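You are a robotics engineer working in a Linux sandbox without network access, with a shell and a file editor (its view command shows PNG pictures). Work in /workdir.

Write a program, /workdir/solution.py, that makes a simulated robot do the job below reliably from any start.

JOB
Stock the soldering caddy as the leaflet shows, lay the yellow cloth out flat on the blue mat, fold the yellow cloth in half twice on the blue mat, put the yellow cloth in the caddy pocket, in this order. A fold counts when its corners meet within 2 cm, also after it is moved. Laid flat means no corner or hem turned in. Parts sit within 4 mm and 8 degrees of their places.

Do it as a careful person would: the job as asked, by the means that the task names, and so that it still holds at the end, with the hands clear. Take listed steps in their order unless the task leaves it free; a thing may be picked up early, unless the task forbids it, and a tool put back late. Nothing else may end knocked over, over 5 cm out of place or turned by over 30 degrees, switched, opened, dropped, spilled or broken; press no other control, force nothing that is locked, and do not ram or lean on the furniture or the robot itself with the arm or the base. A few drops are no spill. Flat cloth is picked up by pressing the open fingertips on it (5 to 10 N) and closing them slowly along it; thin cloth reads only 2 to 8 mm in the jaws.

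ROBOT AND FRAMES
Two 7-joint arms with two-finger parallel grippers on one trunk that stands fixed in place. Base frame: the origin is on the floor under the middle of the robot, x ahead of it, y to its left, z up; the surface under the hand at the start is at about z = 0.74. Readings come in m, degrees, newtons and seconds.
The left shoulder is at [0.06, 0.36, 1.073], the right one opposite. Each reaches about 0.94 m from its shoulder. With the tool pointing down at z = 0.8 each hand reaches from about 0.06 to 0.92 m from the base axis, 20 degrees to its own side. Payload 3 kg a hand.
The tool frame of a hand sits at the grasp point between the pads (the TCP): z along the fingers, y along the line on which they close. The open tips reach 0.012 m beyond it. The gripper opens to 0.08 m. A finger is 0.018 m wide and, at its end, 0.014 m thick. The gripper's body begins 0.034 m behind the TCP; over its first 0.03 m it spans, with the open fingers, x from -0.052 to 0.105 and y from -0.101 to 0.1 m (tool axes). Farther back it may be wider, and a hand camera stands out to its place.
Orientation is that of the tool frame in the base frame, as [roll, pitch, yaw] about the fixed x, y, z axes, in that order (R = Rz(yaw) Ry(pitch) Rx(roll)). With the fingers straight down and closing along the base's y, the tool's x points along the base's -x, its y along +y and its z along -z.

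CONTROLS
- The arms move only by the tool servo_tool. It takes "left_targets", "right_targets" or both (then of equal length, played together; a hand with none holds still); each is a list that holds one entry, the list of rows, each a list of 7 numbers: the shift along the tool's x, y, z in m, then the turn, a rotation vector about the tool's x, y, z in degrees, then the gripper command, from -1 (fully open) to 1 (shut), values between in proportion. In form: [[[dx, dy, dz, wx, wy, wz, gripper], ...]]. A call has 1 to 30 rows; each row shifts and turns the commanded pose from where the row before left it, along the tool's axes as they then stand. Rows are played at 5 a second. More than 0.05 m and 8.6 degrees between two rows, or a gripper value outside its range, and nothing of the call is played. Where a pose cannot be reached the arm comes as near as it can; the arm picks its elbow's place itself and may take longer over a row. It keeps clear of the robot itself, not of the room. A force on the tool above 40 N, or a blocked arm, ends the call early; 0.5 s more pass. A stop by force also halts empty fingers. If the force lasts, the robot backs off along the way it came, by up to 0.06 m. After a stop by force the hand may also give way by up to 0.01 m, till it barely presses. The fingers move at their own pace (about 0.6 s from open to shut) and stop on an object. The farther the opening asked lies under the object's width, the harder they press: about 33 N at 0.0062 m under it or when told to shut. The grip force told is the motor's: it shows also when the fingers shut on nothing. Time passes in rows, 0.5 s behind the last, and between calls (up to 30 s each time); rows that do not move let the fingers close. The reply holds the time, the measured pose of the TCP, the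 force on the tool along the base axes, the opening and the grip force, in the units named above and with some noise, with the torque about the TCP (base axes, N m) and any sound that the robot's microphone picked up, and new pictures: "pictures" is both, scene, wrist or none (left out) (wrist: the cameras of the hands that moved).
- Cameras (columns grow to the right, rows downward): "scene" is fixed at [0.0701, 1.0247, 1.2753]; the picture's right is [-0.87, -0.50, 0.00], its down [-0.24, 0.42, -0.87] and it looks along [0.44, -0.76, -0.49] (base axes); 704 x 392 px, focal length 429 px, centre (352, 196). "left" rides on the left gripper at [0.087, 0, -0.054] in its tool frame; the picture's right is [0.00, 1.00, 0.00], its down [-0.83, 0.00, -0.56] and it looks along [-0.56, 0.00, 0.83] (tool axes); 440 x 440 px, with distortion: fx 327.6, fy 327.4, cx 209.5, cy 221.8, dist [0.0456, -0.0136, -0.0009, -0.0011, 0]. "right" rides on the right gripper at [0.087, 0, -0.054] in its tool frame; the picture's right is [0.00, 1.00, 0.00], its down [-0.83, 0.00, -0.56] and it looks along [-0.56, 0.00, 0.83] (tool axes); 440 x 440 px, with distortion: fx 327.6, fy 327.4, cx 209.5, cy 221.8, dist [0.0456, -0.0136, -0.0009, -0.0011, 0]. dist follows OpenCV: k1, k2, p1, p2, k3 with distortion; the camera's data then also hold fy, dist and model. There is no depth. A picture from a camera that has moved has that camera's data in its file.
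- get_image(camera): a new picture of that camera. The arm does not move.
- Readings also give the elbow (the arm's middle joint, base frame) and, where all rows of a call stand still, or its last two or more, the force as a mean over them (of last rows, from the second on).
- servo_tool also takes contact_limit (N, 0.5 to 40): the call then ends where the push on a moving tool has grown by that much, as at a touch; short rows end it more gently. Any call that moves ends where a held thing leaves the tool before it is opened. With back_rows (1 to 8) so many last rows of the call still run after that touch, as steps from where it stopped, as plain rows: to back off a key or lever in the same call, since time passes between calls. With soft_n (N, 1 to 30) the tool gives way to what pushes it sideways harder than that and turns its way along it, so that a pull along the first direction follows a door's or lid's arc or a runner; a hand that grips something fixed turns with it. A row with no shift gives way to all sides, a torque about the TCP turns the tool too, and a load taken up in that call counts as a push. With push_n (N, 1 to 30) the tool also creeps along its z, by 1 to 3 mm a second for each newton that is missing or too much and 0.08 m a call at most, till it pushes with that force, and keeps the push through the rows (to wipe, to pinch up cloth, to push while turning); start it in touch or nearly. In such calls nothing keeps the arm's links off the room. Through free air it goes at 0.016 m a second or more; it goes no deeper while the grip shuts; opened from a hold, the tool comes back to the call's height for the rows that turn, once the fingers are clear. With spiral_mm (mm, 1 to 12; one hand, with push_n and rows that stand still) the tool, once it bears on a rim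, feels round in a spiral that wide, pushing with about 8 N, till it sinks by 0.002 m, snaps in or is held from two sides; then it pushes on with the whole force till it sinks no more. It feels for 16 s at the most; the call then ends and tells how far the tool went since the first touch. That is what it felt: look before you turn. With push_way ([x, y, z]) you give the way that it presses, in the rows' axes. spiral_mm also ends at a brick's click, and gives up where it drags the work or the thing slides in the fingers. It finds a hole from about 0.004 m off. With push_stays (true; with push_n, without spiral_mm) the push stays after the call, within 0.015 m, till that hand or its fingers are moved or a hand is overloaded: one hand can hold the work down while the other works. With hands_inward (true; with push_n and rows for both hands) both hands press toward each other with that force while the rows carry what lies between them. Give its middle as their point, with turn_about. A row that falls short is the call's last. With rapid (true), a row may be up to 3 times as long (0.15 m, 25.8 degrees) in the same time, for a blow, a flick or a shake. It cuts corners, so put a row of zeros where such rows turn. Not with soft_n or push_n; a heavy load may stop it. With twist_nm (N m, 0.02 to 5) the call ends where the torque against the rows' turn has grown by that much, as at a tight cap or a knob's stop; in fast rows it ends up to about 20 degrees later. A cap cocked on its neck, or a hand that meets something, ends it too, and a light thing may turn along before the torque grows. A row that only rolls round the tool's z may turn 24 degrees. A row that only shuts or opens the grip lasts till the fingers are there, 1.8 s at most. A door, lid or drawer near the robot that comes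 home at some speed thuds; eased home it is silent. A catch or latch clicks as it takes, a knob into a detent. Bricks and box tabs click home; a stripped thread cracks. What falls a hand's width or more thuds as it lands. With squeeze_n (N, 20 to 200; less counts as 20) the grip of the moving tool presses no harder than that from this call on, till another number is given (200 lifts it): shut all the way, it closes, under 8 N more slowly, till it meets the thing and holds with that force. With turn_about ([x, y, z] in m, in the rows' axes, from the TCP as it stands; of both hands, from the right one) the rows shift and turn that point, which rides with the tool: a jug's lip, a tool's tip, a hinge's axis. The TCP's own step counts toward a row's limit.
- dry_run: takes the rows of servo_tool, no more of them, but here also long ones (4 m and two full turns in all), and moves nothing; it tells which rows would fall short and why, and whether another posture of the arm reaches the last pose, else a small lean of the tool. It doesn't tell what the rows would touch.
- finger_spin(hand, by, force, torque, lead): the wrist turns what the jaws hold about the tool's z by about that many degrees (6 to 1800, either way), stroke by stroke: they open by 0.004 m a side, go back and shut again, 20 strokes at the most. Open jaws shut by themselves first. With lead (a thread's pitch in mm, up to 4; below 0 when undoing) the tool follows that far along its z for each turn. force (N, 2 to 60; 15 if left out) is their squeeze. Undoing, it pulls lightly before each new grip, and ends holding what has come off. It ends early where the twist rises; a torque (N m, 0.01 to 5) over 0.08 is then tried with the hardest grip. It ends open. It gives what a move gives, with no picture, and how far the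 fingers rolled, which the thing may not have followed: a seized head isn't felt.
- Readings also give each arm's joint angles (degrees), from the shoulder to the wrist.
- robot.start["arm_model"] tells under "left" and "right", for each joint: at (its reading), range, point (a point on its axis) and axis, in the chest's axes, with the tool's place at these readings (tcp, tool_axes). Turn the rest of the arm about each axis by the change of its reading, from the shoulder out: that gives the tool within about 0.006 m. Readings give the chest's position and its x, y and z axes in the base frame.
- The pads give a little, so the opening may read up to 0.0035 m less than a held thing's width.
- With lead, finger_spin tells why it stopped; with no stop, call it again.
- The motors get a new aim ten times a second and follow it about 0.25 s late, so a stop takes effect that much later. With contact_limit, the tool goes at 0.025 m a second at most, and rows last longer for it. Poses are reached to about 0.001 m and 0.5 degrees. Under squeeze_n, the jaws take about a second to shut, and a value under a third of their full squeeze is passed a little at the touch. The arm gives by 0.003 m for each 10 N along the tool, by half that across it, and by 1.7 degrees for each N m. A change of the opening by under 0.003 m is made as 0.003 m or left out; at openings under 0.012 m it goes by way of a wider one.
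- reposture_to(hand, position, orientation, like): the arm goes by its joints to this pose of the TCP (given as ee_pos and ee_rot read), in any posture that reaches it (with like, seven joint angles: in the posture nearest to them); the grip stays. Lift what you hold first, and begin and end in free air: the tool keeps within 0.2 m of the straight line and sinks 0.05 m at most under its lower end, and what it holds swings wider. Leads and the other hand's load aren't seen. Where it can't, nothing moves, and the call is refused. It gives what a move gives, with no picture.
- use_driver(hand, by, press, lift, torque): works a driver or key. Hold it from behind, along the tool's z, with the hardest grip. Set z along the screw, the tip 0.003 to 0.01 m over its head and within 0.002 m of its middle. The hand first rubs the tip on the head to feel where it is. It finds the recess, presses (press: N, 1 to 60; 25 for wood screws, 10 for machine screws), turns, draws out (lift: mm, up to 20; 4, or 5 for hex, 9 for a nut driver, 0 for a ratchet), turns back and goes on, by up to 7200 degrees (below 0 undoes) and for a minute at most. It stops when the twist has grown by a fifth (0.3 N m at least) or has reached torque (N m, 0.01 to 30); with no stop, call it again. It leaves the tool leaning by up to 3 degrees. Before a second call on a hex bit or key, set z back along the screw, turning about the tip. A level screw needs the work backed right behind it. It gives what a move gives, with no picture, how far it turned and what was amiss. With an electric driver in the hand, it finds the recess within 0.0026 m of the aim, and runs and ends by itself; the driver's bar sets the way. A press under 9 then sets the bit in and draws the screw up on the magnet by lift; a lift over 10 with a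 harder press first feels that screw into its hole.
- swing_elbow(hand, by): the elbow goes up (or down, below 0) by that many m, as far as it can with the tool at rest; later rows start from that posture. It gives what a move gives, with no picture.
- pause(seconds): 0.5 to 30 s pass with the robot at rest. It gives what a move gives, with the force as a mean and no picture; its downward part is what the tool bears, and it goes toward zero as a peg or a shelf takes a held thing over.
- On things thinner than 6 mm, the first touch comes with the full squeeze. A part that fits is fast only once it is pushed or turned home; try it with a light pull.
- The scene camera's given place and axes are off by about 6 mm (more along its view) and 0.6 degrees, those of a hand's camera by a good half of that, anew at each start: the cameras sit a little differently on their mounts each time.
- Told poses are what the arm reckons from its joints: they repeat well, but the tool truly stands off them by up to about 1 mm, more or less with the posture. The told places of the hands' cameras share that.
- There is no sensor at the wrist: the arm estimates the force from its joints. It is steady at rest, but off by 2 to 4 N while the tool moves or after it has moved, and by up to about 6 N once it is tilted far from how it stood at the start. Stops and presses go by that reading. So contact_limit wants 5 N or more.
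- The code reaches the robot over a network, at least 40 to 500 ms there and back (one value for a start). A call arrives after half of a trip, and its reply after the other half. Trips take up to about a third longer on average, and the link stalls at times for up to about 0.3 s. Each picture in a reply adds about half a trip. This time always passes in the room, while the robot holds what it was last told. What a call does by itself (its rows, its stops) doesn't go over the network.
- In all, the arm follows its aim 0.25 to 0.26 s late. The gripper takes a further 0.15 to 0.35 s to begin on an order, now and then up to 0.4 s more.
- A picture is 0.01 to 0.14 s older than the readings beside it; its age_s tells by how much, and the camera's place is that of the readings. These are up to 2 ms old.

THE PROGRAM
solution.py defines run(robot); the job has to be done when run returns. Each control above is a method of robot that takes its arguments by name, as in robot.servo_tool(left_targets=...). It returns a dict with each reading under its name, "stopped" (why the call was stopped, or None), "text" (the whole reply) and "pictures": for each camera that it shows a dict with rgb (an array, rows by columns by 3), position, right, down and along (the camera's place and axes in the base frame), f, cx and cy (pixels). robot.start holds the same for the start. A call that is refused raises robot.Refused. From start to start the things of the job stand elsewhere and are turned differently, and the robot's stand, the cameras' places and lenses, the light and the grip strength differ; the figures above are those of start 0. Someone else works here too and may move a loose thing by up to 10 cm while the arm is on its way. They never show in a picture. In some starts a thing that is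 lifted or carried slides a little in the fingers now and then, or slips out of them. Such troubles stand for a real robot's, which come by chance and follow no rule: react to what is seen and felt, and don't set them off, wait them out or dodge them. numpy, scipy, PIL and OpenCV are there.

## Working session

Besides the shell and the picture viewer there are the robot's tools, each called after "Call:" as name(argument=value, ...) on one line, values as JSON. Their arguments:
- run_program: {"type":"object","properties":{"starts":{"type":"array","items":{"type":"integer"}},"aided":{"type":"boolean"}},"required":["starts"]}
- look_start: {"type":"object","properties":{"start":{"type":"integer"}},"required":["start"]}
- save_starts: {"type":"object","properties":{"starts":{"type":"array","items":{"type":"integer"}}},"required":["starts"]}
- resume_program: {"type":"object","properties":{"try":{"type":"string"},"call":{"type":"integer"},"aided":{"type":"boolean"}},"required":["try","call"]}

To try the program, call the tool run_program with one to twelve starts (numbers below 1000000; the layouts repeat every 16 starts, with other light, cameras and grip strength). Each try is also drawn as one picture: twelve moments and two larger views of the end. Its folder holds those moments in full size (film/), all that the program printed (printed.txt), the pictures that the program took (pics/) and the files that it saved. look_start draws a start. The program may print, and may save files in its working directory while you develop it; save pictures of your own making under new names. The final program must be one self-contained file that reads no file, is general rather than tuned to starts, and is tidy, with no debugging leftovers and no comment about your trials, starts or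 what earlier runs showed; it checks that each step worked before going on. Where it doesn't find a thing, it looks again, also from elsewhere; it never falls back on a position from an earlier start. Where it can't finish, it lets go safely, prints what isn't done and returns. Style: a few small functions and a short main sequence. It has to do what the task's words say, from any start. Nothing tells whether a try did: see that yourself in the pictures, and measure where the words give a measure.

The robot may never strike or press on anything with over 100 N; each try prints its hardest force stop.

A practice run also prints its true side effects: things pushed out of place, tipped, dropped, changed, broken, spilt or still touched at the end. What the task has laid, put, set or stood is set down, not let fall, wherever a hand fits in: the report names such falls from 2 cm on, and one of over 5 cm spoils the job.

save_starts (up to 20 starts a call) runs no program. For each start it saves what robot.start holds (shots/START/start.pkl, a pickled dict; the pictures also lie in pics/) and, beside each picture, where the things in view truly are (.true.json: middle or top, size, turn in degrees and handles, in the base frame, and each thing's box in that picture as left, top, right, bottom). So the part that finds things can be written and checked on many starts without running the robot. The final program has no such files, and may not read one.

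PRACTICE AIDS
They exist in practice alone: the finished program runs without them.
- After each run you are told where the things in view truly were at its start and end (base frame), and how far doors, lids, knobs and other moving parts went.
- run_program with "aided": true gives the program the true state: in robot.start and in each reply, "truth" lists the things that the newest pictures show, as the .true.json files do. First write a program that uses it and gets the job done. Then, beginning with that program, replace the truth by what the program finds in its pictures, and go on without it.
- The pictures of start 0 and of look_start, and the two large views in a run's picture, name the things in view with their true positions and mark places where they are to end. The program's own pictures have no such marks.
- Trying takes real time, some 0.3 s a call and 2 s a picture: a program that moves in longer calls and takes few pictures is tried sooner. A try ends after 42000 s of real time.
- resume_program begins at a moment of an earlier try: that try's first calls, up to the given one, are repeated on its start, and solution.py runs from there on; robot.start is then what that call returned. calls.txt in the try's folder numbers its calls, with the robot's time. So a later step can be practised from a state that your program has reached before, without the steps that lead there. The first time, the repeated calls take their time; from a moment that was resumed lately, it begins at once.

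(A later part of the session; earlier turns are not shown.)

```bash
cd /workdir && cat src/d_bench.py src/d_stock.py
```

```text
# ---------------------------------------------------------------- the bench

CELL = 0.002
LEVELS = MAT + 0.0001 + np.r_[np.arange(0, 0.11, 0.002), np.arange(0.11, 0.28, 0.01)]
FIXTURES = [box((-0.135, -0.285, -0.032), (0.135, 0.215, -0.022)), box((-0.122, -0.285, -0.03), (0.122, 0.082, -0.012)),
            box((-0.106, -0.271, -0.02), (0.106, 0.065, 0))]
SHELF = np.array([0.245, 0.11, 0.28])


class Bench:
    """Where the caddy and the parts are, and where the mat has been seen to be free."""

    def __init__(self, caddy, parts, views):
        self.caddy, self.parts = caddy, parts
        board = placed(np.mgrid[-0.12:0.12:0.005, 0.085:0.205:0.005, -0.022:-0.021].reshape(3, -1).T, caddy)
        self.grey = np.nanmedian(np.vstack([sample(view.rgb, view.pixels(board), np.nan) for view in views]), 0)
        self.grid = np.mgrid[-0.36:0.46:CELL, -0.4:0.66:CELL, 0:1][..., 0].transpose(1, 2, 0) + above(caddy[0], 0)
        self.free = self.grid[..., 0] < caddy[0][0] + 0.15

    def note(self, view):
        self.free |= sample(blue(view) & ~view.covered_by(view.fingers, 3), view.pixels(self.grid)) > 0.5
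        return classify(view, self.parts, self.grey)

    def cells(self, points):
        return (points[..., :2] - self.grid[0, 0, :2]) / CELL

    def footprint(self, corners):
        mask = np.zeros(self.free.shape, np.uint8)
        return cv2.fillConvexPoly(mask, cv2.convexHull(np.int32(self.cells(corners)[:, ::-1] * 16)), 1, shift=4) > 0

    def solids(self, but=()):
        return [solid for part in self.parts if part.pose and part not in but for solid in part.at()]

    def heights(self, solids):
        """The height of everything on the bench; what is not known behind the board is taken to rise like the leaflet."""
        for solid in solids:
            self.free |= cv2.dilate(np.uint8(self.footprint(solid)), np.ones((7, 7))) > 0
        heights = MAT + np.clip(2.7 * CELL * (cv2.distanceTransform(np.uint8(~self.free), cv2.DIST_L2, 5) - 1), 0, 0.265)
        for solid in [placed(corners, self.caddy) for corners in FIXTURES] + solids:
            faces, under = ConvexHull(solid).equations, self.footprint(solid)
            faces = faces[faces[:, 2] > 0.05]
            heights[under] = np.maximum(heights[under], ((self.grid[under][:, :2] @ faces[:, :2].T + faces[:, 3]) / -faces[:, 2]).min(1))
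        return heights

    def under_shelf(self, pose):
        """Whether the hand keeps clear of the wall shelf behind the board."""
        return not (placed(placed(PALM_SKIN, pose), inverse(self.caddy)) > SHELF).all(1).any()

    def seat(self, part, yaw):
        return compose(self.caddy, (np.r_[part.hole, HOLE_FLOOR - CADDY_TOP + part.size[2] / 2], turn(UP, yaw)))


def skin(solids, step):
    """Points all over the faces of convex solids."""
    weights = np.array([(a, b, 40 - a - b) for a in range(41) for b in range(41 - a)]) / 40
    points = np.vstack([weights @ corners[face] for corners in solids for face in ConvexHull(corners).simplices])
    return points[np.unique(np.round(points / step), axis=0, return_index=True)[1]]


PALM_SKIN = skin(PALM, 0.008)
FINGER_SKIN = skin([box((-0.009, 0, -0.008), (0.009, 0.014, 0.012)), box((-0.0105, 0.005, -0.034), (0.0105, 0.027, -0.008))], 0.003)


class Terrain:
    """The room that the bench leaves to a hand that comes straight down."""

    def __init__(self, bench, solids):
        self.bench, heights = bench, bench.heights(solids)
        self.gaps = np.array([0 * heights] + [cv2.distanceTransform(np.uint8(heights < z), cv2.DIST_L2, 5) * CELL for z in LEVELS], np.float32)

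    def room(self, points):
        """The level distance from each point to anything that is as high."""
        i, j = np.clip(np.int32(self.bench.cells(points) + 0.5), 0, np.array(self.gaps.shape[1:]) - 1).T
        return self.gaps[np.searchsorted(LEVELS, points[:, 2]), i, j] - CELL / 2

    def room_for_hand(self, pose, opening):
        finger = FINGER_SKIN + [0, opening / 2, 0]
        return min(self.room(placed(np.r_[finger, finger * [1, -1, 1]], raised(pose, -0.001))).min(),
                   self.room(placed(PALM_SKIN, raised(pose, -0.003))).min() - 0.005)
# ---------------------------------------------------------------- stocking: looking

def look_around(rig, caddy, yaws):
    """Pictures of the board and the mat round it from several sides."""
    rig.lift(["left"], CRUISE)
    middle, views = placed(np.array([0, 0.16, 0]), caddy)[:2], []
    for yaw in sorted(yaws, reverse=bool(split("left", *rig.pose("left"))[5] > -50)):
        rig.go({"left": [(*camera_at(above(middle - toward(yaw) * 0.15, 0.4), yaw, 13), 0.08)]})
        rig.unwind("left")
        views.append(rig.view("left"))
    return views


def meet_bench(rig):
    """Finds the caddy, uses its holes to set the left camera's mount right, and finds the parts."""
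    parts = leaflet_parts()
    rig.lift(HANDS, 0.3)
    rig.go({"right": [(np.array([0.45, -0.42, 1.05]), tool(0), 0.08)]})
    for place in ((0.4, 0.25, 1.17), (0.4, 0.05, 1.17), (0.4, 0.5, 1.17), (0.48, 0.25, 1.12), (0.3, 0.25, 1.2)):
        rig.go({"left": [(*camera_at(np.array(place), 0, 18), 0.08)]})
        views = [rig.view("left")]
        caddy = find_caddy(views[0], parts)
        if caddy:
            break
    else:
        raise Unfinished("the caddy was not found")
    for yaw in SIDES[0]:
        rig.go({"left": [(above(caddy[0], 0.17), tool(yaw))]})
        views.append(rig.view("left"))
    views += look_around(rig, caddy, SIDES[0])
    freedom = np.array([0.01, 0.01, 0.0002, 0, 0, 0.05, 0.004, 0.004, 0.004, 0.007, 0.007, 0.007])
    caddy, rig.mount["left"] = fit_caddy(views[1:], parts, caddy, np.zeros(6), freedom, (14, 8, 4, 2, 2))
    log("caddy", caddy[0], heading(caddy[1][:, 0]), rig.mount["left"])  #DEV
    views[0].aim(rig.mount["left"])
    bench = Bench(caddy, parts, views[-3:])
    survey(bench, [bench.note(view) for view in views][-3:])
    return bench


def shows(view, part, others):
    """The share of the part's upper body that has its colour in a picture; nan if it can't be seen there."""
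    spots = np.array([(x, y, part.shoulder - z) for x in (-0.004, 0.004) for y in (-0.004, 0.004) for z in (0.002, 0.008)])
    return np.mean(sample(likeness(view, part, others), view.pixels(placed(spots, part.pose)), np.nan))


def survey(bench, views):
    """Checks the seated parts and finds the others."""
    for part in bench.parts:
        if part.seated:  #DEV
            q, sup = refine(views, [likeness(v, part, bench.parts) for v in views], part, part.pose, ANY_WAY, (6, 4, 3, 2))  #DEV
            log("  seated", part.name, np.array([shows(view, part, bench.parts) for view in views]).round(1), "%.2f" % sup, ((q[0] - part.pose[0]) * 1000).round(1), "%.1f" % angle_between(q[1], part.pose[1]))  #DEV
        part.seated = part.seated and sum(shows(view, part, bench.parts) < 0.4 for view in views) < 2
        part.pose, part.views = part.pose if part.seated else None, views
    loose = [part for part in bench.parts if not part.seated]
    for part in loose:
        locate(views, part, bench.parts, bench.caddy)
    for part in (part for part in loose if part.pose):
        likes = [likeness(view, part, bench.parts) for view in views]
        find_top(views if part.is_box else [], likes, part)
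        part.pose, support = settle(views, likes, part, part.pose)
        part.seated = norm(part.pose[0] - bench.seat(part, 0)[0]) < 0.005 and part.tilt() < 8
        tell(part, "survey %.2f" % support)  #DEV


def look_again(rig, bench, part):
    """Takes a close look at a part; tells whether it and its neighbours are still about where they were."""
    views, before = [bench.note(rig.view("left")), *part.views], part.pose
    likes = [likeness(view, part, bench.parts) for view in views]
    part.pose, support = refine(views[:1], likes, part, before, ON_THE_LEVEL, (10, 5, 3, 2))
    if part.views and norm(part.pose[0] - before[0]) < 0.004:
        part.pose = settle(views, likes, part, part.pose)[0]
    gone = [other.name for other in bench.parts if other.pose and not other.seated and shows(views[0], other, bench.parts) < 0.2]
    tell(part, "again %.2f moved %s gone %s" % (support, np.round((part.pose[0] - before[0]) * 1000, 1), gone))  #DEV
    find_top(views[:1], likes, part)
    return not gone and (support > 0.2 or np.isnan(shows(views[0], part, bench.parts)))


# ---------------------------------------------------------------- stocking: planning

SIDES = (70, -50, -170), (40, -30, -120), (10, -80, -160)
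SLACK, TIGHT = 0.012, 0.005
CRUISE = 0.195


def ease(terrain, pose, opening):
    """How comfortably the left hand comes down to a pose; below 0 it can't."""
    (p, R), high = pose, (above(pose[0], CRUISE), pose[1])
    reach = min(reach_left("left", *pose), reach_left("left", *high)) if R[2, 2] < -0.47 else 0
    room = terrain.room_for_hand(pose, opening) if reach > 0 else 0
    if room < 0.0005 or not terrain.bench.under_shelf(high):
        return -9
    wrist = min(150 - abs(split("left", p, R)[5] - easy_yaw("left", p - 0.21 * R[:, 2])), 2 * (wrist_bend("left", *high) - 20))
    return -9 if wrist < 0 else 1 + 150 * min(room, 0.007) + 8 * min(reach, 0.03) + min(wrist, 50) / 200 - np.arccos(min(-R[2, 2], 1)) / 1.6


def grips_on(part):
    """The tool poses that hold a part, each with the width held and a worth; a round part is gripped level."""
    p, R = part.pose
    if not part.is_box and part.tilt() > 2:
        R = R @ turn(UP, heading(R[2]))
    depths = {min(depth, part.shoulder) for depth in (0.001, 0.009, 0.018, 0.03)}
    pitches = {side * pitch for side in (1, -1) for pitch in (0, 15, 30, 35, 40, 45, 60, 75, 90, 105, 120)}
    for spin, pitch, depth in itertools.product(range(0, 360, 90 if part.is_box else 15), pitches, depths):
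        q, S = compose((p, R), (UP * (part.shoulder - depth), tool(spin, pitch)))
        width = part.size[0 if spin % 180 else 1]
        if S[2, 2] < -0.47 and abs(S[2, 1]) < 0.3:
            lowest = p[2] - part.depth(R) + 0.004 + tip_depth(S, width + SLACK)
            for rise in (0, 0.0045)[:1 + (q[2] < lowest)]:
                yield (np.r_[q[:2], max(q[2], lowest + rise)], S), width, 0.3 * (depth > 0.005) - 5 * depth - abs(S[2, 1]) - 100 * rise


def picks(bench, part, others):
    """The grips that the hand can get to between other solids, the best first: worth, tool pose, width held and opening."""
    found, terrain = [], Terrain(bench, others + [0.88 * solid + 0.12 * part.pose[0] for solid in part.at()])
    for pose, width, worth in grips_on(part):
        for slack, loss in ((SLACK, 0), (TIGHT, 0.6)):
            comfort = ease(terrain, pose, width + slack)
            if comfort > 0:
                found.append((worth + comfort - loss, pose, width, width + slack))
                break
    return sorted(found, key=lambda pick: -pick[0])


def boxed_in(bench, part):
    """Whether a part would be much harder to get at once those before it are seated."""
    earlier = bench.parts[:bench.parts.index(part)]
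    seated = [solid for other in earlier for solid in other.at(bench.seat(other, 90))]
    now, then = (max([0] + [pick[0] for pick in picks(bench, part, others)])
                 for others in (bench.solids([part]), bench.solids(earlier + [part]) + seated))
    return then < min(1.6, now - 0.3)


def free_spots(bench, terrain):
    """Places on the mat beside the board with room round them."""
    spots = placed(np.mgrid[-0.1:0.2:0.02, 0.275:0.43:0.02, -0.018:-0.017].reshape(3, -1).T, bench.caddy)
    worths = np.minimum(terrain.room(spots), 0.11) - 0.2 * abs(norm(spots[:, :2] - SHOULDER["left"][:2]) - 0.5)
    return [spots[i] for i in np.argsort(-worths)[[0, 6]]]


def goals_for(bench, terrain, part, seat):
    """Where to take a part next, as lists of poses, the best list first: into its hole, upright on the mat, or lying there."""
    if seat and part.tilt() < 6:
        yield [bench.seat(part, yaw) for yaw in ((90, 270) if part.is_box else range(0, 360, 15))]
    for R in (np.eye(3), at_rest(part, part.pose)[1] if 45 < part.tilt() < 135 else turn([1, 0, 0], 90)):
        poses = [(above(spot, part.depth(R)), turn(UP, yaw) @ R) for spot in free_spots(bench, terrain) for yaw in range(0, 360, 30)]
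        yield [(p, R) for p, R in poses if R[:2, 2] @ unit(p[:2] - SHOULDER["left"][:2]) > -0.2]


def path_between(start, end):
    """Straight up, across at a safe height, and straight down."""
    return [(above(start[0], max(CRUISE, start[0][2] - MAT)), start[1]), (above(end[0], CRUISE), end[1]), end]


def plan_shift(rig, bench, part, seat):
    """The best grip (in the part's axes), the width held, the opening and the part's goal; None if there is no way."""
    choices, terrain = picks(bench, part, bench.solids([part])), Terrain(bench, bench.solids([part]))
    for goals in goals_for(bench, terrain, part, seat):
        plans = []
        for worth, pose, width, opening in choices:
            grip = compose(inverse(part.pose), pose)
            for goal in goals * (len(plans) < 200):
                end = compose(goal, grip)
                comfort = ease(terrain, end, width + TIGHT) - angle_between(pose[1], end[1]) / 900
                plans += [(worth + comfort, pose, end, (grip, width, opening, goal))] * bool(comfort > 0)
        plans.sort(key=lambda plan: -plan[0])
        for worth, pose, end, plan in [plans[i] for i in (0, 1, 3, 7, 15, 30, 60, 120) if i < len(plans)]:
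            ways = {"left": path_between(rig.pose("left"), pose) + path_between(pose, end)}
            high = [row[:2] for row in rig.tracks(ways, 0.24)["left"] if row[0][2] > MAT + CRUISE - 0.001]
            if all(terrain.room_for_hand(row, 0.08) > 0.004 and bench.under_shelf(row) for row in high) and rig.can_reach(ways):
                log("  plan", part.name, "%.2f" % worth, len(choices), len(plans), "pick", split("left", *pose).round(3), "%.4f" % terrain.room_for_hand(pose, plan[2]), "put", split("left", *end).round(3), "%.4f" % terrain.room_for_hand(end, plan[1] + TIGHT), "w", np.array(plan[1:3]))  #DEV
                return plan


# ---------------------------------------------------------------- stocking: moving a part

def come_above(rig, pose, opening):
    ways = path_between(rig.pose("left"), pose)[:2]
    arrived = rig.go({"left": [ways[0], (*ways[1], opening)]})
    rig.unwind("left")
    return arrived


def feel_down(rig, pose, last, opening):
    """Goes down to a pose, the last stretch by touch; tells how far above it the hand ended."""
    stopped = rig.move({"left": [(*raised(pose, last), opening)]}, 0.12)
    for attempt in range(3):
        if not (stopped or rig.is_at("left", *pose, 0.0035)):
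            stopped = rig.move({"left": [(*pose, opening)]}, 0.05, contact_limit=7)
    return rig.pose("left")[0][2] - pose[0][2]


def release(rig, opening):
    """Opens the fingers a little and goes straight up."""
    pose = rig.pose("left")
    rig.play({"left": [(*pose, opening)] * 3})
    rig.move({"left": [raised(pose, 0.008), raised(pose, 0.03), (above(pose[0], CRUISE), None)]}, 0.15)


def holds(rig, width):
    return -0.005 < rig.width("left") - width < 0.002


def take(rig, part, grip, width, opening):
    """Grips the part; tells whether the hand holds it."""
    pose, top = compose(part.pose, grip), np.vstack(part.at())[:, 2].max()
    rig.go({"left": [(above(pose[0], CRUISE - 0.02), pose[1], opening)]})
    if feel_down(rig, pose, top + 0.025 - pose[0][2], opening) < 0.003:
        rig.play({"left": [(*pose, 0)]}, squeeze_n=20)
        say(rig, "  gripped %.4f" % width, ["left"])  #DEV
        if holds(rig, width):
            part.views = []
            return True
    release(rig, opening)


def in_hand(rig, bench, part, grip):
    """Looks at the held part, which may have slid; gives the picture and the grip as it now is."""
    view, hand = bench.note(rig.view("left")), rig.pose("left")
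    part.pose = before = compose(hand, inverse(grip))
    freedom = np.array([0.002, 0.001, 0.006, 0.005, 0.06, 0.01])
    pose, support = refine([view], [likeness(view, part, bench.parts)], part, before, freedom, (16, 10, 5, 3, 2), hand[1])
    slid = placed(-UP * part.size[2] / 2, pose) - placed(-UP * part.size[2] / 2, before)
    log("  in hand %.2f" % support, "foot", (slid * 1000).round(1), "turn", (np.degrees(Rotation.from_matrix(pose[1] @ before[1].T).as_rotvec()) @ hand[1]).round(1), "w", rig.width("left"))  #DEV
    if support > 0.25 and (norm(slid) > 0.0045 or angle_between(pose[1], before[1]) > 3.5):
        part.pose = pose
    tell(part, "held")  #DEV
    return view, compose(inverse(part.pose), hand)


def hover(rig, bench, part, grip, goal):
    """Brings the held part just over its goal and looks at it there; gives the picture and the grip."""
    end = compose(goal, grip)
    if come_above(rig, end, 0):
        rig.go({"left": [raised(end, 0.05)]}, 0.15)
    return in_hand(rig, bench, part, grip)


def insert(rig, bench, part, grip, width, goal):
    """Puts the held part into its hole, and failing that back on the mat; tells whether it is seated."""
    for attempt in range(3):
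        view, grip = hover(rig, bench, part, grip, goal)
        if not holds(rig, width):
            return False
        seen = fit_caddy([view], bench.parts, bench.caddy, rig.mount["left"], np.r_[0.001, 0.001, np.zeros(10)], (4, 2, 2))[0]
        log("  hole", ((seen[0] - bench.caddy[0]) * 1000).round(1))  #DEV
        end = compose((goal[0] + seen[0] - bench.caddy[0] - 0.002 * UP, goal[1]), grip)
        short = feel_down(rig, end, CADDY_TOP - HOLE_FLOOR + 0.008, 0)
        say(rig, "  down %.4f" % short, ["left"])  #DEV
        if 0.005 < short < 0.035:
            rig.play({"left": [(*rig.pose("left"), 0)] * 5}, push_n=8, spiral_mm=4, push_way=(-end[1][2]).tolist())
            short = rig.pose("left")[0][2] - end[0][2]
            say(rig, "  spiral %.4f" % short, ["left"])  #DEV
        if short < 0.015 and holds(rig, width):
            release(rig, width + TIGHT)
            part.pose, part.seated = goal, True
            return True
    spot = free_spots(bench, Terrain(bench, bench.solids([part])))[0]
    set_down(rig, bench, part, grip, width, (above(spot, part.size[2] / 2), goal[1]))
    return False


def set_down(rig, bench, part, grip, width, goal):
    """Sets the held part down on the mat; tells whether that went as planned."""
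    end = compose(goal, hover(rig, bench, part, grip, goal)[1])
    if not holds(rig, width):
        return False
    short = feel_down(rig, raised(end, -0.003), 0.015, 0)
    say(rig, "  down %.4f" % short, ["left"])  #DEV
    release(rig, width + SLACK)
    part.pose = goal
    return short < 0.009


def shift(rig, bench, part, seat):
    """Takes a part one step on toward its hole, or out of the way; tells whether all went as planned, None if there is no way."""
    if part.tilt() > 6 and part.views:
        come_above(rig, in_reach("left", above(part.pose[0], CRUISE), tool(split("left", *rig.pose("left"))[5].clip(-90, 0))), 0.08)
        if not look_again(rig, bench, part):
            return False
    plan = plan_shift(rig, bench, part, seat)
    if not plan:
        return None
    (grip, width, opening, goal), before = plan, part.pose
    if not (come_above(rig, compose(before, grip), 0.08) and look_again(rig, bench, part)):
        return False
    if norm(part.pose[0] - before[0]) > 0.004 or angle_between(part.pose[1], before[1]) > 8:
        return True
    put = insert if norm(goal[0] - bench.seat(part, 0)[0]) < 0.001 else set_down
    return bool(take(rig, part, grip, width, opening) and put(rig, bench, part, grip, width, goal))


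def advance(rig, bench, aside):
    """Takes the next part of the leaflet a step on, after moving aside what is in its way or would be boxed in."""
    loose = [part for part in bench.parts if not part.seated]
    if not (loose and loose[0].pose):
        return False
    others = [part for part in loose[1:] if part.pose and part not in aside]
    early = [part for part in others if part.tilt() > 45 and boxed_in(bench, part)]
    for part in early + loose[:1] + sorted(others, key=lambda other: norm(other.pose[0] - loose[0].pose[0])):
        say(rig, "== %s" % part.name, [])  #DEV
        done = shift(rig, bench, part, part is loose[0])
        if done is not None:
            aside += [part] * (not part.views)
            return done


def stock(rig, bench):
    """Seats the parts in the leaflet's order, looking them all over whenever something is amiss and at the end."""
    sides, aside = itertools.cycle(SIDES), []
    for step in range(32):
        if not advance(rig, bench, aside):
            survey(bench, [bench.note(view) for view in look_around(rig, bench.caddy, next(sides))])
            if all(part.seated for part in bench.parts):
                return
    raise Unfinished("not in the caddy: " + ", ".join(part.name for part in bench.parts if not part.seated))
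```

```bash
cd /workdir && cat src/c_bench.py src/e_shape.py src/f_cloth.py
```

```text
# ---------------------------------------------------------------- the bench

class Bench:
    """Where things stand. corner: the mat's near edge in line with the board's right end."""

    def __init__(self, board):
        self.corner = board + [-0.185, -0.25]
        self.pocket = board + [0.0, -0.129]
        self.obstacles = np.zeros((0, 2))

    def note_obstacles(self, view):
        """Notes what stands on the mat behind the free strip."""
        grid = self.corner + np.mgrid[0.345:0.5:0.005, -0.3:0.1:0.005].reshape(2, -1).T
        free = cv2.morphologyEx((blue(view) | yellow(view)).astype(np.uint8), cv2.MORPH_CLOSE, np.ones((5, 5)))
        u, v = view.pixels(np.c_[grid, np.full(len(grid), MAT)]).T
        self.obstacles = grid[ndimage.map_coordinates(free, [v, u], order=0, cval=1) == 0]

    def room_for_hand(self, p, R):
        if not len(self.obstacles):
            return 0.1
        x, y = ((self.obstacles - p[:2]) @ R[:2, :2]).T
        boxes = ((0, 0.028, 0.102), (0.038, 0.09, 0.02))
        return min(np.maximum(abs(x - middle) - a, abs(y) - b).min() for middle, a, b in boxes) + 0.008

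    def room_for_finger(self, xy):
        x, y = xy - self.corner
        return min(x + 0.008, max(-y - 0.006, 0.04 - x, x - 0.33))

    def room_for_cloth(self, corners):
        x, y = (corners - self.corner).T
        return min(x.min() - 0.005, -y.max() - 0.02, y.min() + 0.405, 0.4 - x.max())
# ---------------------------------------------------------------- the cloth: its shape

SIDE = 0.295
STEP = 0.002


class Shape:
    """The cloth's outline on the mat, counterclockwise in even steps, with its tips."""

    def __init__(self, points):
        ring = np.r_[points, points[:1]]
        along = np.r_[0, np.cumsum(norm(np.diff(ring, axis=0)))]
        ring = np.stack([np.interp(np.arange(0, along[-1], STEP), along, c) for c in ring.T], 1)
        area = cv2.contourArea(ring.astype(np.float32), oriented=True)
        self.ring = ndimage.gaussian_filter1d(ring if area > 0 else ring[::-1], 0.7, axis=0, mode="wrap")
        self.area, self.middle = abs(area), ring.mean(0)
        back, ahead = (np.roll(self.ring, k, 0) - self.ring for k in (12, -12))
        angle = (heading(back.T) - heading(ahead.T)) % 360
        self.tips = list(np.nonzero((angle == ndimage.minimum_filter1d(angle, 21, mode="wrap")) & (angle < 140))[0])

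    def __getitem__(self, index):
        return self.ring[index % len(self.ring)]

    def between(self, i, j):
        return self[np.arange(i, j + np.sign(j - i), np.sign(j - i))]

    def line(self, i, j):
        """A point of the outline between two indices, and the outward normal there."""
        points = self.between(min(i, j), max(i, j))
        half = len(points) // 2
        return points.mean(0), -across(unit(points[-half:].mean(0) - points[:half].mean(0)))

    def waviness(self, i, j):
        points = self.between(i, j)
        return abs((points - points[0]) @ across(unit(points[-1] - points[0]))).max()

    def corner(self, i):
        """Where the hems at a tip would meet, and how much (0 to 1) the tip looks like a flat corner."""
        (a, m), (b, n) = self.line(i - 28, i - 7), self.line(i + 7, i + 28)
        if abs(m @ n) > 0.8:
            return self[i], 0.0
        meet = np.linalg.solve([m, n], [a @ m, b @ n])
        missing = norm(self.between(i - 8, i + 8) - meet).min()
        wavy = sum(self.waviness(i + 2 * s, i + 55 * s) for s in (-1, 1))
        return meet, np.exp(-(m @ n / 0.33) ** 2 - (missing / 0.012) ** 2 - (wavy / 0.028) ** 2)

    def rectangle(self, u):
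        """The corners near left, far left, far right and near right, u being the way from near to far."""
        ends = [int(np.argmax(self.ring @ (a * u + b * across(u)))) for a, b in ((-1, 1), (1, 1), (1, -1), (-1, -1))]
        return np.array([self.corner(i)[0] for i in ends]), ends

    def is_flat(self, u):
        corners, ends = self.rectangle(u)
        sides = norm(corners - np.roll(corners, 1, 0))
        missing = [norm(self.ring - c).min() for c in corners]
        dents = [self.waviness(i, i + (j - i) % len(self.ring)) if i != j else 1 for i, j in zip(ends, np.roll(ends, 1))]
        log("  flat?", self.area / SIDE ** 2, sides, np.array(missing), np.array(dents))  #DEV
        return self.area > 0.945 * SIDE ** 2 and abs(sides - SIDE).max() < 0.022 and max(missing) < 0.01 and max(dents) < 0.018


def cloth_in(view):
    outlines, _ = cv2.findContours(yellow(view).astype(np.uint8), cv2.RETR_EXTERNAL, cv2.CHAIN_APPROX_NONE)
    points = view.on_level(max(outlines, key=cv2.contourArea)[:, 0], MAT + 0.002)[:, :2]
    return Shape(points)




def look_at_cloth(rig, bench):
    rig.lift(HANDS, 0.16)
    rig.go({"left": [(above(bench.corner + [0.14, 0.24], 0.3), tool(-60), 0.08)]})
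    rig.go({"right": [(*camera_at(above(bench.corner + [0.075, -0.2], 0.47), 0, 10), 0.08)]})
    for hand in HANDS:
        rig.unwind(hand)
    view = rig.view("right")
    bench.note_obstacles(view)
    cl("state")  #DEV
    return cloth_in(view)


# ---------------------------------------------------------------- the cloth: taking it and laying it

BITE, GAP, INSET = 0.045, 0.008, 0.015
THICK = 0.002


class Pinch:
    """A grip on the cloth's edge: one finger on the mat outside it, the other on the cloth."""

    def __init__(self, hand, point, normal, to_partner, layers=1):
        self.hand, self.point, self.normal, self.layers = hand, point, normal, layers
        inward = across(normal) * np.sign(across(normal) @ to_partner)
        self.yaw = heading(inward)
        self.upright = leaned(tool(self.yaw), inward, np.interp(norm(to_partner), [0.13, 0.22], [14 if hand == "left" else 22, 0]))
        self.R = leaned(self.upright, -normal, 0.4 + 1.6 * layers)
        self.start, self.end = point - normal * (BITE - GAP) / 2, point - normal * (BITE - 0.006)

    def pose(self, xy, height, turned=0.0):
        """The pose that has the shut fingertips at a height over the mat."""
        p, R = in_reach(self.hand, above(xy, height + 0.012), turn(UP, turned) @ self.upright)
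        return above(xy, height + tip_depth(R, 0.002)), R

    def pressing(self, height):
        return in_reach(self.hand, above(self.start, height + THICK * self.layers + tip_depth(self.R, BITE + GAP)), self.R)

    def margin(self, bench):
        """The least room that the reach, the leaflet, the board and the mat's edge leave to this grip."""
        p, finger = above(self.start, 0.014), self.point + self.normal * (GAP + 0.014)
        wrist = abs(nearest(self.yaw - easy_yaw(self.hand, p), 0))
        reach = min(reach_left(self.hand, above(xy, 0.014), self.R) for xy in (self.start, self.end))
        return min(reach + 0.01, bench.room_for_hand(p, self.R), bench.room_for_finger(finger), (150 - wrist) / 1000)

    def stretch(self):
        """How far the arm is out beyond the folded postures in which a pressing hand chatters."""
        return norm(self.end - 0.21 * self.R[:2, 2] - SHOULDER[self.hand][:2]) - 0.47


def edge_grips(left, right, outward, layers):
    """Both hands' grips on the edge between two corners."""
    along = unit(left - right)
    normal = across(along) * np.sign(across(along) @ outward)
    left, right = left - along * INSET, right + along * INSET
    return [Pinch("left", left, normal, right - left, layers), Pinch("right", right, normal, left - right, layers)]


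def elbow_room(grips):
    return min(arms_apart(*((above(xy, 0.014), g.R) for g, xy in zip(grips, places)))
               for places in ([g.start for g in grips], [g.end for g in grips]))


def come_over(rig, grips):
    """Brings the open hands just over their grips, the left one from its own side."""
    for g in grips[::-1]:
        p, R = g.pressing(0.1)
        aside = [0, 0.12, 0.03] if g.hand == "left" and len(grips) > 1 else 0
        if not rig.go({g.hand: [in_reach(g.hand, p + aside, g.R) + (BITE + GAP,)]}):
            return False
    return rig.go({g.hand: [g.pressing(height) for height in (0.08, 0.035, 0.02, 0.012, 0.008)] for g in grips})


def pinch_up(rig, grips):
    """Presses the open fingers on the cloth's edge and shuts them slowly; tells whether all hands hold it."""
    hands, floor = [g.hand for g in grips], THICK * grips[0].layers
    if not come_over(rig, grips):
        return False
    for attempt in range(3):
        wide = min(BITE + GAP, max(rig.width(hand) for hand in hands))
        openings = np.r_[[wide] * (2 if attempt else 5), np.arange(wide - 0.005, 0.011 + floor, -0.005), [0.01 + floor] * 2]
        shifts = (wide - np.r_[wide, wide, openings[:-2]]) / 2
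        stop = rig.play({g.hand: [(rig.pose(g.hand)[0] - np.r_[g.normal, 0] * s, rig.pose(g.hand)[1], opening)
                                  for s, opening in zip(shifts, openings)] for g in grips}, push_n=7)
        if not stop or max(rig.width(hand) for hand in hands) < 0.026:
            break
    rig.play({hand: [(rig.pose(hand)[0] + UP * 0.001, rig.pose(hand)[1], 0)] * 4 for hand in hands}, pictures=PICS)
    say(rig, "pinched stretch %s" % np.round([g.stretch() for g in grips], 2), hands)  #DEV
    return all(rig.width(hand) > 0.0009 for hand in hands)


class Carry:
    """Both hands holding the cloth; they move as a pair, given by its middle and the heading from right to left."""

    def __init__(self, rig, grips):
        self.rig, self.grips = rig, grips
        left, right = (rig.pose(g.hand)[0][:2] if rig else g.end for g in grips)
        self.start, self.half, self.line = (left + right) / 2, norm(left - right) / 2, nearest(heading(left - right), 80)

    def poses(self, middle, height, line):
        return [g.pose(middle + toward(line) * self.half * side, height, line - self.line) for g, side in zip(self.grips, (1, -1))]

    def move(self, stages, speed, **options):
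        return self.rig.move(dict(zip(HANDS, zip(*(self.poses(*stage) for stage in stages)))), speed, **options)

    def lift(self, over, to, height, line):
        """Peels the cloth off the mat and takes it, hanging, to a place."""
        over = (self.start + over) / 2
        stages = [(self.start, 0.04, self.line), (over, height * 0.7, self.line)]
        stages += [(over + (to - over) * s, height + 0.02, self.line + (line - self.line) * s) for s in (0.2, 0.4, 0.6, 0.8, 1)]
        self.move(stages + [(to, height, line)] * 3, 0.18, pictures=PICS)

    def tighten(self, middle, height, line):
        """Parts the hands till the cloth between them is taut."""
        track, before = [], self.half
        for self.half in np.arange(before, min(before + 0.07, 0.175) + 0.003, 0.0025):
            track.append([pose + (0,) for pose in self.poses(middle, height, line)])
        stop = self.rig.play(dict(zip(HANDS, zip(*track))), contact_limit=6)
        self.half = norm(self.rig.pose("left")[0] - self.rig.pose("right")[0]) / 2 - 0.003
        say(self.rig, "tightened %.3f to %.3f" % (2 * before, 2 * self.half))  #DEV

    def lay(self, hem, way, length, laid, line, floor=0.0, drag=0.05):
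        """Lays so much of the hanging length along a way, the trailing hem ending at a place."""
        top = floor + length
        stages = [(hem - way * drag, top + 0.012), (hem - way * (drag - 0.04), top - 0.008), (hem + way * (laid + 0.025), top - laid - 0.01)]
        self.move([stage + (line,) for stage in stages], 0.12, pictures=PICS)

    def is_flipped(self, way, line):
        """Whether the held hem ends turned over when it is laid along a way."""
        return turn(UP, line - self.line)[:2, :2] @ sum(g.normal for g in self.grips) @ way < 0


def let_go(rig, hands, way, flipped):
    """Opens the fingers so that the hem between them unrolls along the way."""
    say(rig, "let go flipped %s way %s" % (flipped, way.round(2)), hands)  #DEV
    if flipped:
        steps = [(0, 0, 0.03), (0, 0, 0.03)] + [(s, 0, 0.03) for s in np.arange(0.014, BITE + 0.03, 0.012)]
    else:
        opening = np.linspace(0.02, BITE + GAP, 6)
        steps = [(s / 2, 0, w) for s, w in zip(np.r_[0, 0, opening], np.r_[opening, opening[-1], opening[-1]])]
    steps += [(steps[-1][0], up, steps[-1][2]) for up in (0.02, 0.05)]
    poses = {hand: rig.pose(hand) for hand in hands}
    rig.play({hand: [(p + np.r_[way * s, up + tip_depth(R, opening) - tip_depth(R, 0.002)], R, opening) for s, up, opening in steps]
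              for hand, (p, R) in poses.items()}, pictures=PICS)


def drop(rig, grips):
    """Opens the hands after a pinch that failed."""
    log("  PINCH FAILED")  #DEV
    rig.play({g.hand: [(rig.pose(g.hand)[0] + UP * up, rig.pose(g.hand)[1], 0.03) for up in (0.003, 0.004, 0.005, 0.02, 0.05)] for g in grips})


def corners_of(middle, u, deep, wide):
    """Near left, far left, far right and near right."""
    return np.array([middle + u * deep / 2 * a + across(u) * wide / 2 * b for a, b in ((-1, 1), (1, 1), (1, -1), (-1, -1))])


def place_margins(bench, middle, way, deep, wide, side, layers):
    """The room for laying a piece of this size along a way and then taking it by a side (1: far, 0: left)."""
    u = way * np.sign(way[0])
    corners = corners_of(middle, u, deep, wide)
    yield bench.room_for_cloth(corners)
    for along, lean in ((deep / 2 - 0.03, 0.05), (-deep / 2 - 0.02, 0.1)):
        for hand, aside in zip(HANDS, (wide / 2 - INSET, INSET - wide / 2)):
            yield reach_left(hand, above(middle + way * along + across(u) * aside, 0.03)) + lean
    grips = edge_grips(corners[side], corners[side + 1], corners[side] - middle, layers)
    yield from (min(g.margin(bench), g.stretch() / 2 + 0.02) for g in grips)
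    yield elbow_room(grips) - 0.035
    carry = Carry(None, edge_grips(corners[1], corners[2], u, 1))
    for along, height in ((deep / 2 - 0.03, 0.01), (-deep / 2 - 0.02, 0.1)):
        yield arms_apart(*carry.poses(middle + way * along, height, carry.line)) - 0.035


def best_place(bench, headings, *piece):
    """The middle and the way of laying that leave the most room."""
    best, most = None, -1.0
    for x, y, angle in itertools.product(np.arange(0.14, 0.3, 0.0125), np.arange(-0.26, -0.09, 0.0125), headings):
        place, least = (bench.corner + [x, y], toward(angle)), 1.0
        for margin in place_margins(bench, *place, *piece):
            least = min(least, margin)
            if least <= most:
                break
        else:
            best, most = place, least
    log("  place", best[0] - bench.corner, heading(best[1]), np.round(list(place_margins(bench, *best, *piece)), 3))  #DEV
    return best


# ---------------------------------------------------------------- the cloth: laying it flat

def sweep(rig, bench, shape, tried):
    """Lifts the cloth by a tip with one hand and draws it out, so that a corner of it trails."""
    grips = []
    for i, hand, side in itertools.product(shape.tips or [0], HANDS, (1, -1)):
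        out = shape.line(i - 15, i + 15)[1]
        grip = Pinch(hand, shape[i] - out * 0.004, out, across(out) * side)
        worth = shape.corner(i)[1] + 8 * norm(shape[i] - shape.middle) - sum(norm(shape[i] - p) < 0.06 for p in tried)
        worth += 0.2 * (hand == "right") - abs(nearest(grip.yaw - easy_yaw(hand, above(shape[i], 0)), 0)) / 1000
        grips.append((worth + 30 * min(grip.margin(bench), 0) + 15 * min(grip.stretch(), 0), grip))
    grip = max(grips, key=lambda pair: pair[0])[1]
    hand, row = grip.hand, min(0.29, 0.58 - bench.corner[0])
    end, way = (bench.corner + [row, -0.37], toward(-87)) if hand == "right" else (bench.corner + [row - 0.14, -0.07], toward(125))
    log("  sweep", hand, grip.point)  #DEV
    if hand == "left":
        rig.go({"right": [(above(bench.corner + [0.12, -0.56], 0.36), tool(0))]})
    if not pinch_up(rig, [grip]):
        drop(rig, [grip])
        return tried + [grip.point]
    R = tool(nearest(grip.yaw + heading(way) - heading(grip.normal), easy_yaw(hand, above(end, 0)), 180))
    back = max(s for s in np.arange(0.1, 0.34, 0.02) if s < 0.11 or reach_left(hand, above(end - way * s, 0.36)) > -0.1)
    rig.go({hand: [(above(grip.end, 0.06), None), in_reach(hand, above(shape.middle, 0.3), grip.R), in_reach(hand, above(end - way * back, 0.38), R)]})
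    rig.move({hand: [in_reach(hand, above(end - way * back * s, z), R) for s, z in ((0.85, 0.31), (0.55, 0.19), (0.1, 0.045), (0, 0.03))]})
    let_go(rig, [hand], way, False)
    return [end + way * BITE / 2]


def spread_choices(shape):
    """Pairs of places on the outline to lift the cloth by, each with its worth; the first is a corner."""
    looks = {i: shape.corner(i)[1] for i in shape.tips}
    for i, s in itertools.product(shape.tips, (-1, 1)):
        first = shape.line(i + 2 * s, i + 14 * s)
        for k in range(60, 200):
            j = i + k * s
            length, other = norm(shape[j] - shape[i]), looks.get(j % len(shape.ring))
            if other is not None and -0.06 < length - SIDE < 0.02:
                worth = looks[i] + other + (0.2 + looks[i] * other) * np.exp(-((length - SIDE + 0.005) / 0.02) ** 2)
                yield worth - 8 * shape.waviness(i, j), first, shape.line(j - 14 * s, j - 2 * s)
            elif k % 4 == 0 and 0.14 < length < 0.28 and shape.waviness(j - 14, j + 14) < 0.008:
                worth = 1.5 * looks[i] - 2 * abs(length - 0.22) - 10 * shape.waviness(j - 14, j + 14)
                yield worth - 5 * shape.waviness(i, j), first, shape.line(j - 9, j + 9)


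def plan_spread(shape, bench, tried):
    """The best two grips that the hands can take, and the hand that has the corner."""
    plans = []
    for (worth, *places), hands in itertools.product(spread_choices(shape), (HANDS, HANDS[::-1])):
        apart = places[0][0] - places[1][0]
        grips = sorted((Pinch(h, *place, apart * s) for h, place, s in zip(hands, places, (-1, 1))), key=lambda g: g.hand)
        line = nearest(heading(grips[0].end - grips[1].end), 80)
        if -5 < line < 175:
            worth -= abs(line - 90) / 400 + sum(0.25 * (norm(g.point - p) < 0.05) for g in grips for p in tried)
            plans.append((worth + 6 * sum(min(g.stretch(), 0) for g in grips), grips, hands[0]))
    for worth, grips, lead in sorted(plans, key=lambda plan: -plan[0]):
        if worth > -0.3 and min(g.margin(bench) for g in grips) > 0 and elbow_room(grips) > 0.055:
            log("  plan", worth, lead, np.array([g.point for g in grips]), elbow_room(grips))  #DEV
            return grips, lead


def spread(rig, shape, place, tried, grips, lead):
    """Lifts the cloth with both hands till it hangs free, and lays it down from far to near."""
    if not pinch_up(rig, grips):
        drop(rig, grips)
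        return tried + [g.point for g in grips] * 2
    carry, (middle, way) = Carry(rig, grips), place
    line, length = heading(-way) + 90, SIDE - BITE
    carry.lift(shape.middle, middle - way * 0.1, length + 0.04, line)
    carry.tighten(middle - way * 0.1, length + 0.04, line)
    rest = max(SIDE / 2 - INSET - carry.half - 0.015, 0)
    end = middle + way * (SIDE / 2 - BITE) + toward(line) * (rest if lead == "left" else -rest)
    length += min(rest, 0.025)
    carry.lay(end - way * length, way, length, length - 0.045, line)
    carry.move([(end, 0.007, line)], 0.1)
    let_go(rig, HANDS, way, carry.is_flipped(way, line))
    return [rig.pose(hand)[0][:2] for hand in HANDS]


def lay_flat(rig, bench):
    """Works the cloth open step by step; gives its shape once it lies flat where it can be folded."""
    tried, place = [], None
    for attempt in range(TRIES):
        shape = look_at_cloth(rig, bench)
        place = place or best_place(bench, range(180, 201, 4), SIDE, SIDE, 1, 1)
        if shape.is_flat(-place[1]):
            return shape, -place[1]
        plan = shape.area > 0.3 * SIDE ** 2 and plan_spread(shape, bench, tried)
        tried = spread(rig, shape, place, tried, *plan) if plan else sweep(rig, bench, shape, tried)


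# ---------------------------------------------------------------- the cloth: folding it

def corner_below(rig, hand, way, outward):
    """The corner of the cloth's lower half that a hand is about to reach."""
    view, p = rig.view(hand), rig.pose(hand)[0][:2]
    shape = cloth_in(view)
    near = (norm(shape.ring - p) < 0.13) & ((shape.ring - p) @ way > 0.02)
    return shape.ring[np.argmax(np.where(near, shape.ring @ (way + outward), -9))]


def fold(rig, shape, grips, place):
    """Lifts the cloth by an edge, lays its lower half one way and the held half back onto it."""
    if not pinch_up(rig, grips):
        return drop(rig, grips)
    carry, (middle, way), stack = Carry(rig, grips), place, 2 * THICK * grips[0].layers
    hem, line, length = middle + way * SIDE / 4, nearest(heading(way) + 90, 90, 180), SIDE - BITE
    carry.lift(shape.middle, hem + way * 0.05, length + 0.012, line)
    carry.lay(hem, -way, length, SIDE / 2 - 0.015, line)
    carry.move([(hem - way * back, height + stack, line) for back, height in ((0.13, 0.098), (0.1, 0.083), (0.075, 0.058))], 0.12)
    corners = [corner_below(rig, hand, way, toward(line) * side) for hand, side in zip(HANDS, (1, -1))]
    log("  below", hem, np.array(corners)); cl("  true")  #DEV
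    end, line = np.mean(corners, 0) - way * REACH, nearest(heading(corners[0] - corners[1]), line)
    carry.move([(end - way * 0.03, 0.028 + stack, line), (end - way * 0.012, 0.01 + stack, line), (end, 0.003 + stack, line)], 0.08, pictures=PICS)
    let_go(rig, HANDS, way, carry.is_flipped(way, line))
    return corners


def into_pocket(rig, bench, shape, grips):
    if not pinch_up(rig, grips):
        return drop(rig, grips)
    carry, way, length = Carry(rig, grips), np.array([-1.0, 0.0]), SIDE / 2 - BITE
    hem = bench.pocket + [SIDE / 4 - 0.008, -0.008]
    carry.lift(shape.middle, hem - way * 0.02, length + 0.05, 90)
    carry.lay(hem, way, length, length - 0.04, 90, floor=0.02, drag=0.025)
    carry.move([(hem + way * length, 0.028, 90)], 0.08, pictures=PICS)
    steps = [(0, 0, 0.03), (0, 0, 0.03), (0.012, 0, 0.03), (0.024, 0.003, 0.03), (0.036, 0.007, 0.03), (0.046, 0.02, 0.03), (0.046, 0.05, 0.03)]
    rig.play({h: [(rig.pose(h)[0] + np.r_[way * s, up], rig.pose(h)[1], opening) for s, up, opening in steps] for h in HANDS}, pictures=PICS)
    return True
```

```bash
cd /workdir && cat exp/dbg.py exp/e20.py exp/e18.py exp/e16.py t_plan2.py t_why.py; ls runs | tail -30
```

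```text
import time as _time, os as _os
_T0=_time.time()
_LOG=open('log.txt','w')
try: START=int(_os.getcwd().split('start')[-1])
except Exception: START=0
VAR=START//16
TRUTH={}
def log(*a):
    print(*[np.round(x,4).tolist() if isinstance(x,(np.ndarray,np.floating,float)) else x for x in a],file=_LOG,flush=True)
def note_truth(reply):
    for t in reply.get('truth') or []: TRUTH[t['name']]=t
def say(rig, tag, hands=HANDS):
    n=rig.now
    log(tag, 't',n['t'], 'real %.0f'%(_time.time()-_T0), *[f"| {h[0]} {n[h+'_ee_pos']} F {n[h+'_ft_force']} w {n[h+'_grip_width']}" for h in hands])
def cl(tag):
    c=TRUTH.get('yellow cloth')
    if c: log(tag,c['own_corners'],'open',c['lies_open'],'top',c['top_z'],{k:v for k,v in c.items() if k not in ('name','centre','corners','own_corners','lies_open','top_z','box')} or '')
TN={'mask bottle':'solder mask bottle','tinner pot':'tip tinner pot','paste jar':'solder paste jar'}
def tell(part, text):
    t=TRUTH.get(TN.get(part.name,part.name))
    if not part.pose: return log('  ',part.name,text,'NOT FOUND',t and t['centre'])
    log('  ',part.name,text,'at',part.pose[0].round(3),'tilt %.0f'%part.tilt(),*(['err',((part.pose[0]-t['centre'])*1000).round(1),'true tilt',t['tilt']] if t else []))
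def run(robot):
    rig=Rig(robot); note_truth(robot.start)
    try:
        bench=meet_bench(rig)
        stock(rig,bench)
    except Unfinished as why:
        print('UNFINISHED',why)
    say(rig,'END')
REACH=.03; PICS='wrist'; TRIES=9
BOARDS=[(.40,-.08),(.35,.02),(.35,.07),(.30,-.08),(.25,-.03),(.30,-.08),(.35,-.13),(.30,-.08),(.25,-.03),(.30,-.08),(.30,-.13),(.35,-.03),(.30,-.08),(.35,-.08),(.30,-.08),(.25,-.08)]
H1=[[-60,-50,-40,-30],[120,130,140,150]][VAR%2]; H2=[[-10,0,10],[170,180,190]][0]
def gaps(tag):
    c=np.array(TRUTH['yellow cloth']['own_corners']); log(tag,'gaps',np.sort([norm(c[i]-c[j]) for i in range(4) for j in range(i)]).round(3))
def run(robot):
    rig=Rig(robot); bench=Bench(np.array(BOARDS[START%16])+[.185,.25]); log('H',H1,H2)
    if rig.now['t']<1: rig.go({h:[(np.maximum(rig.pose(h)[0],[0,-9,1.05]),None)] for h in HANDS})
    flat=lay_flat(rig,bench)
    if not flat: return log('NOT FLAT')
    shape,u=flat; log('FLAT',rig.now['t'])
    (nl,fl,fr,nr),_=shape.rectangle(u); place=best_place(bench,H1,SIDE/2,SIDE,0,2)
    if not fold(rig,shape,edge_grips(fl,fr,u,1),place): return
    shape=look_at_cloth(rig,bench); gaps('ONCE'); u=place[1]*np.sign(place[1][0])
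    (nl,fl,fr,nr),_=shape.rectangle(u); log(shape.rectangle(u)[0]); place=best_place(bench,H2,SIDE/2,SIDE/2,1,4)
    if not fold(rig,shape,edge_grips(nl,fl,across(u),2),place): return
    shape=look_at_cloth(rig,bench); gaps('TWICE'); u=place[1]*np.sign(place[1][0])
    (nl,fl,fr,nr),_=shape.rectangle(u); log(shape.rectangle(u)[0])
    if not into_pocket(rig,bench,shape,edge_grips(fl,fr,u,4)): return
    rig.lift(HANDS,.16); rig.go({"left": [(above(bench.corner + [0.14, 0.44], 0.3), tool(-60), 0.08)]})
    rig.go({'right':[camera_at(above(bench.pocket-[.1,0],.35),0,15)]}); rig.view('right'); gaps('POCKET'); cl('end')
def state(rig,bench,tag):
    shape=look_at_cloth(rig,bench); return shape,np.array(TRUTH['yellow cloth']['own_corners'])
def nudge(rig,hand,xy,d,push,opening=0.0,yaw=-90):
    R=tool(yaw)
    rig.go({hand:[(above(xy,.12),R,opening),(above(xy,.05),R)]})
    rig.move({hand:[(above(xy,z),R) for z in (.03,.022,.019)]})
    p=rig.pose(hand)[0]; n=max(int(norm(d)/.004),1)
    rig.play({hand:[(p,R,opening)]*5+[(p+np.r_[d,0]*(i+1)/n,R,opening) for i in range(n)]+[(p+np.r_[d,0],R,opening)]*2},push_n=push,pictures='wrist')
    say(rig,'nudged %s by %s'%(xy.round(3),d),[hand])
    rig.move({hand:[(rig.pose(hand)[0]+UP*z,None) for z in (.004,.012,.06)]},pictures='wrist')
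    cl('  after')
def run(robot):
    rig=Rig(robot); bench=Bench(np.array([.535,.27]))
    shape,c=state(rig,bench,'start')
    rig.go({"right": [(above(bench.corner + [0.16, -0.5], 0.36), tool(0))]})
    left=c[np.argsort(-c[:,1])[:2]]; top=left[np.argmax(left[:,2])][:2]; inw=np.sign(shape.middle-top)
    nudge(rig,'left',top+inw*.03,np.array([-inw[0]*.025,0]),5)
    nudge(rig,'left',top+inw*[.03,.03],np.array([inw[0]*.025,0]),5)
    nudge(rig,'left',top+inw*[.05,.04],np.array([0,.025]),3)
    nudge(rig,'left',top+inw*[.05,.04],np.array([-inw[0]*.025,0]),1.5)
    state(rig,bench,'end')
# offline: plan the whole stocking from survey poses with a mock rig
from t_find import *
poses=pickle.load(open('v/poses.pkl','rb'))
class Rb:
    class Refused(Exception): pass
    def __init__(s): s.start=pickle.load(open('/workdir/shots/0/start.pkl','rb'))
    def dry_run(s,**k): return {'text':'every row is in reach'}
S.log=lambda *a: LOG.append(' '.join(str(np.round(x,3).tolist() if isinstance(x,np.ndarray) else x) for x in a))
for run in sorted(cal):
    if len(sys.argv)>1 and run[-3:] not in sys.argv[1:]: continue
    LOG=[]
    c,V,parts,T=load(run); rig=S.Rig(Rb()); b=S.Bench(c,parts,V[4:7]); t=time.time()
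    for v in V[:7]: b.note(v)
    for p,q in zip(parts,poses[run]): p.pose=q
    for p in parts:
        vs=V[4:7] if p.is_box else [V[7+['swab','clea','flux','sold','brai','mask','past','tinn'].index(p.name[:4])]]
        S.find_top(vs,[S.likeness(v,p,parts) for v in vs],p)
    out=[]; aside=[]
    for p in parts: p.views=[1]
    def shift(rig,b,who,seat):
        plan=S.plan_shift(rig,b,who,seat)
        if not plan: out.append('('+who.name[:4]+')'); return None
        who.pose=plan[3]; who.views=[]; who.seated=S.norm(plan[3][0]-b.seat(who,0)[0])<.001
        out.append(who.name[:4]+('!' if who.seated else '^' if who.tilt()<2 else '_')+('' if seat else '*')+('T' if plan[2]-plan[1]<.01 else '')); return True
    S.shift=shift; S.say=lambda *a: None
    for it in range(20):
        if not S.advance(rig,b,aside): break
    print(run[-3:],' '.join(out),'%.0fs'%(time.time()-t))
    if len(sys.argv)>1: print('\n'.join(l for l in LOG))
from t_find import *
np.set_printoptions(precision=4,suppress=True,linewidth=200)
poses=pickle.load(open('v/poses.pkl','rb'))
run=[r for r in cal if r.endswith(sys.argv[1])][0]; k=int(sys.argv[2]); ns=int(sys.argv[3])
c,V,parts,T=load(run); b=S.Bench(c,parts,V[4:7])
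for v in V[:7]: b.note(v)
for p,q in zip(parts,poses[run]): p.pose=q
for p in parts:
    if p.is_box: S.find_top(V[4:7],[S.likeness(v,p,parts) for v in V[4:7]],p)
for p in parts[:ns]: p.pose=b.seat(p,90); p.seated=True
part=parts[k]; print(part.name,part.pose[0],part.tilt(),'caddy',c[0], T[TN.get(part.name,part.name)])
here=S.Terrain(b,b.solids()); there=S.Terrain(b,b.solids([part]))
print('boxed',S.boxed_in(b,part),[(round(p[0],2),S.split('left',*p[1]).round(3).tolist(),p[3]-p[2]) for p in S.picks(part,here)[:4]])
rows=[]
for pose,w,worth in S.grips_on(part):
    p,R=pose; f=S.FINGER_SKIN+[0,(w+S.TIGHT)/2,0]; f=np.r_[f,f*[1,-1,1]]
    rows.append((here.room(S.placed(f,S.raised(pose,-.001))).min(),there.room(S.placed(f,S.raised(pose,-.001))).min(),here.room(S.placed(S.PALM_SKIN,S.raised(pose,-.003))).min()-.005,w,S.reach_left('left',p,R),S.reach_left('left',S.above(p,S.CRUISE),R),*S.split('left',p,R)))
rows=np.array(sorted(rows,key=lambda r:-min(r[0],r[2],r[4]/10+.001))); print(rows[:8])
025_start400
025_start401
025_start402
025_start403
025_start404
025_start405
025_start406
025_start407
025_start408
025_start409
025_start410
025_start412
026_start416
026_start419
026_start420
026_start424
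026_start428
026_start431
027_start433
027_start434
027_start435
027_start437
027_start438
027_start441
027_start442
027_start443
027_start444
027_start445
027_start446
027_start447
```

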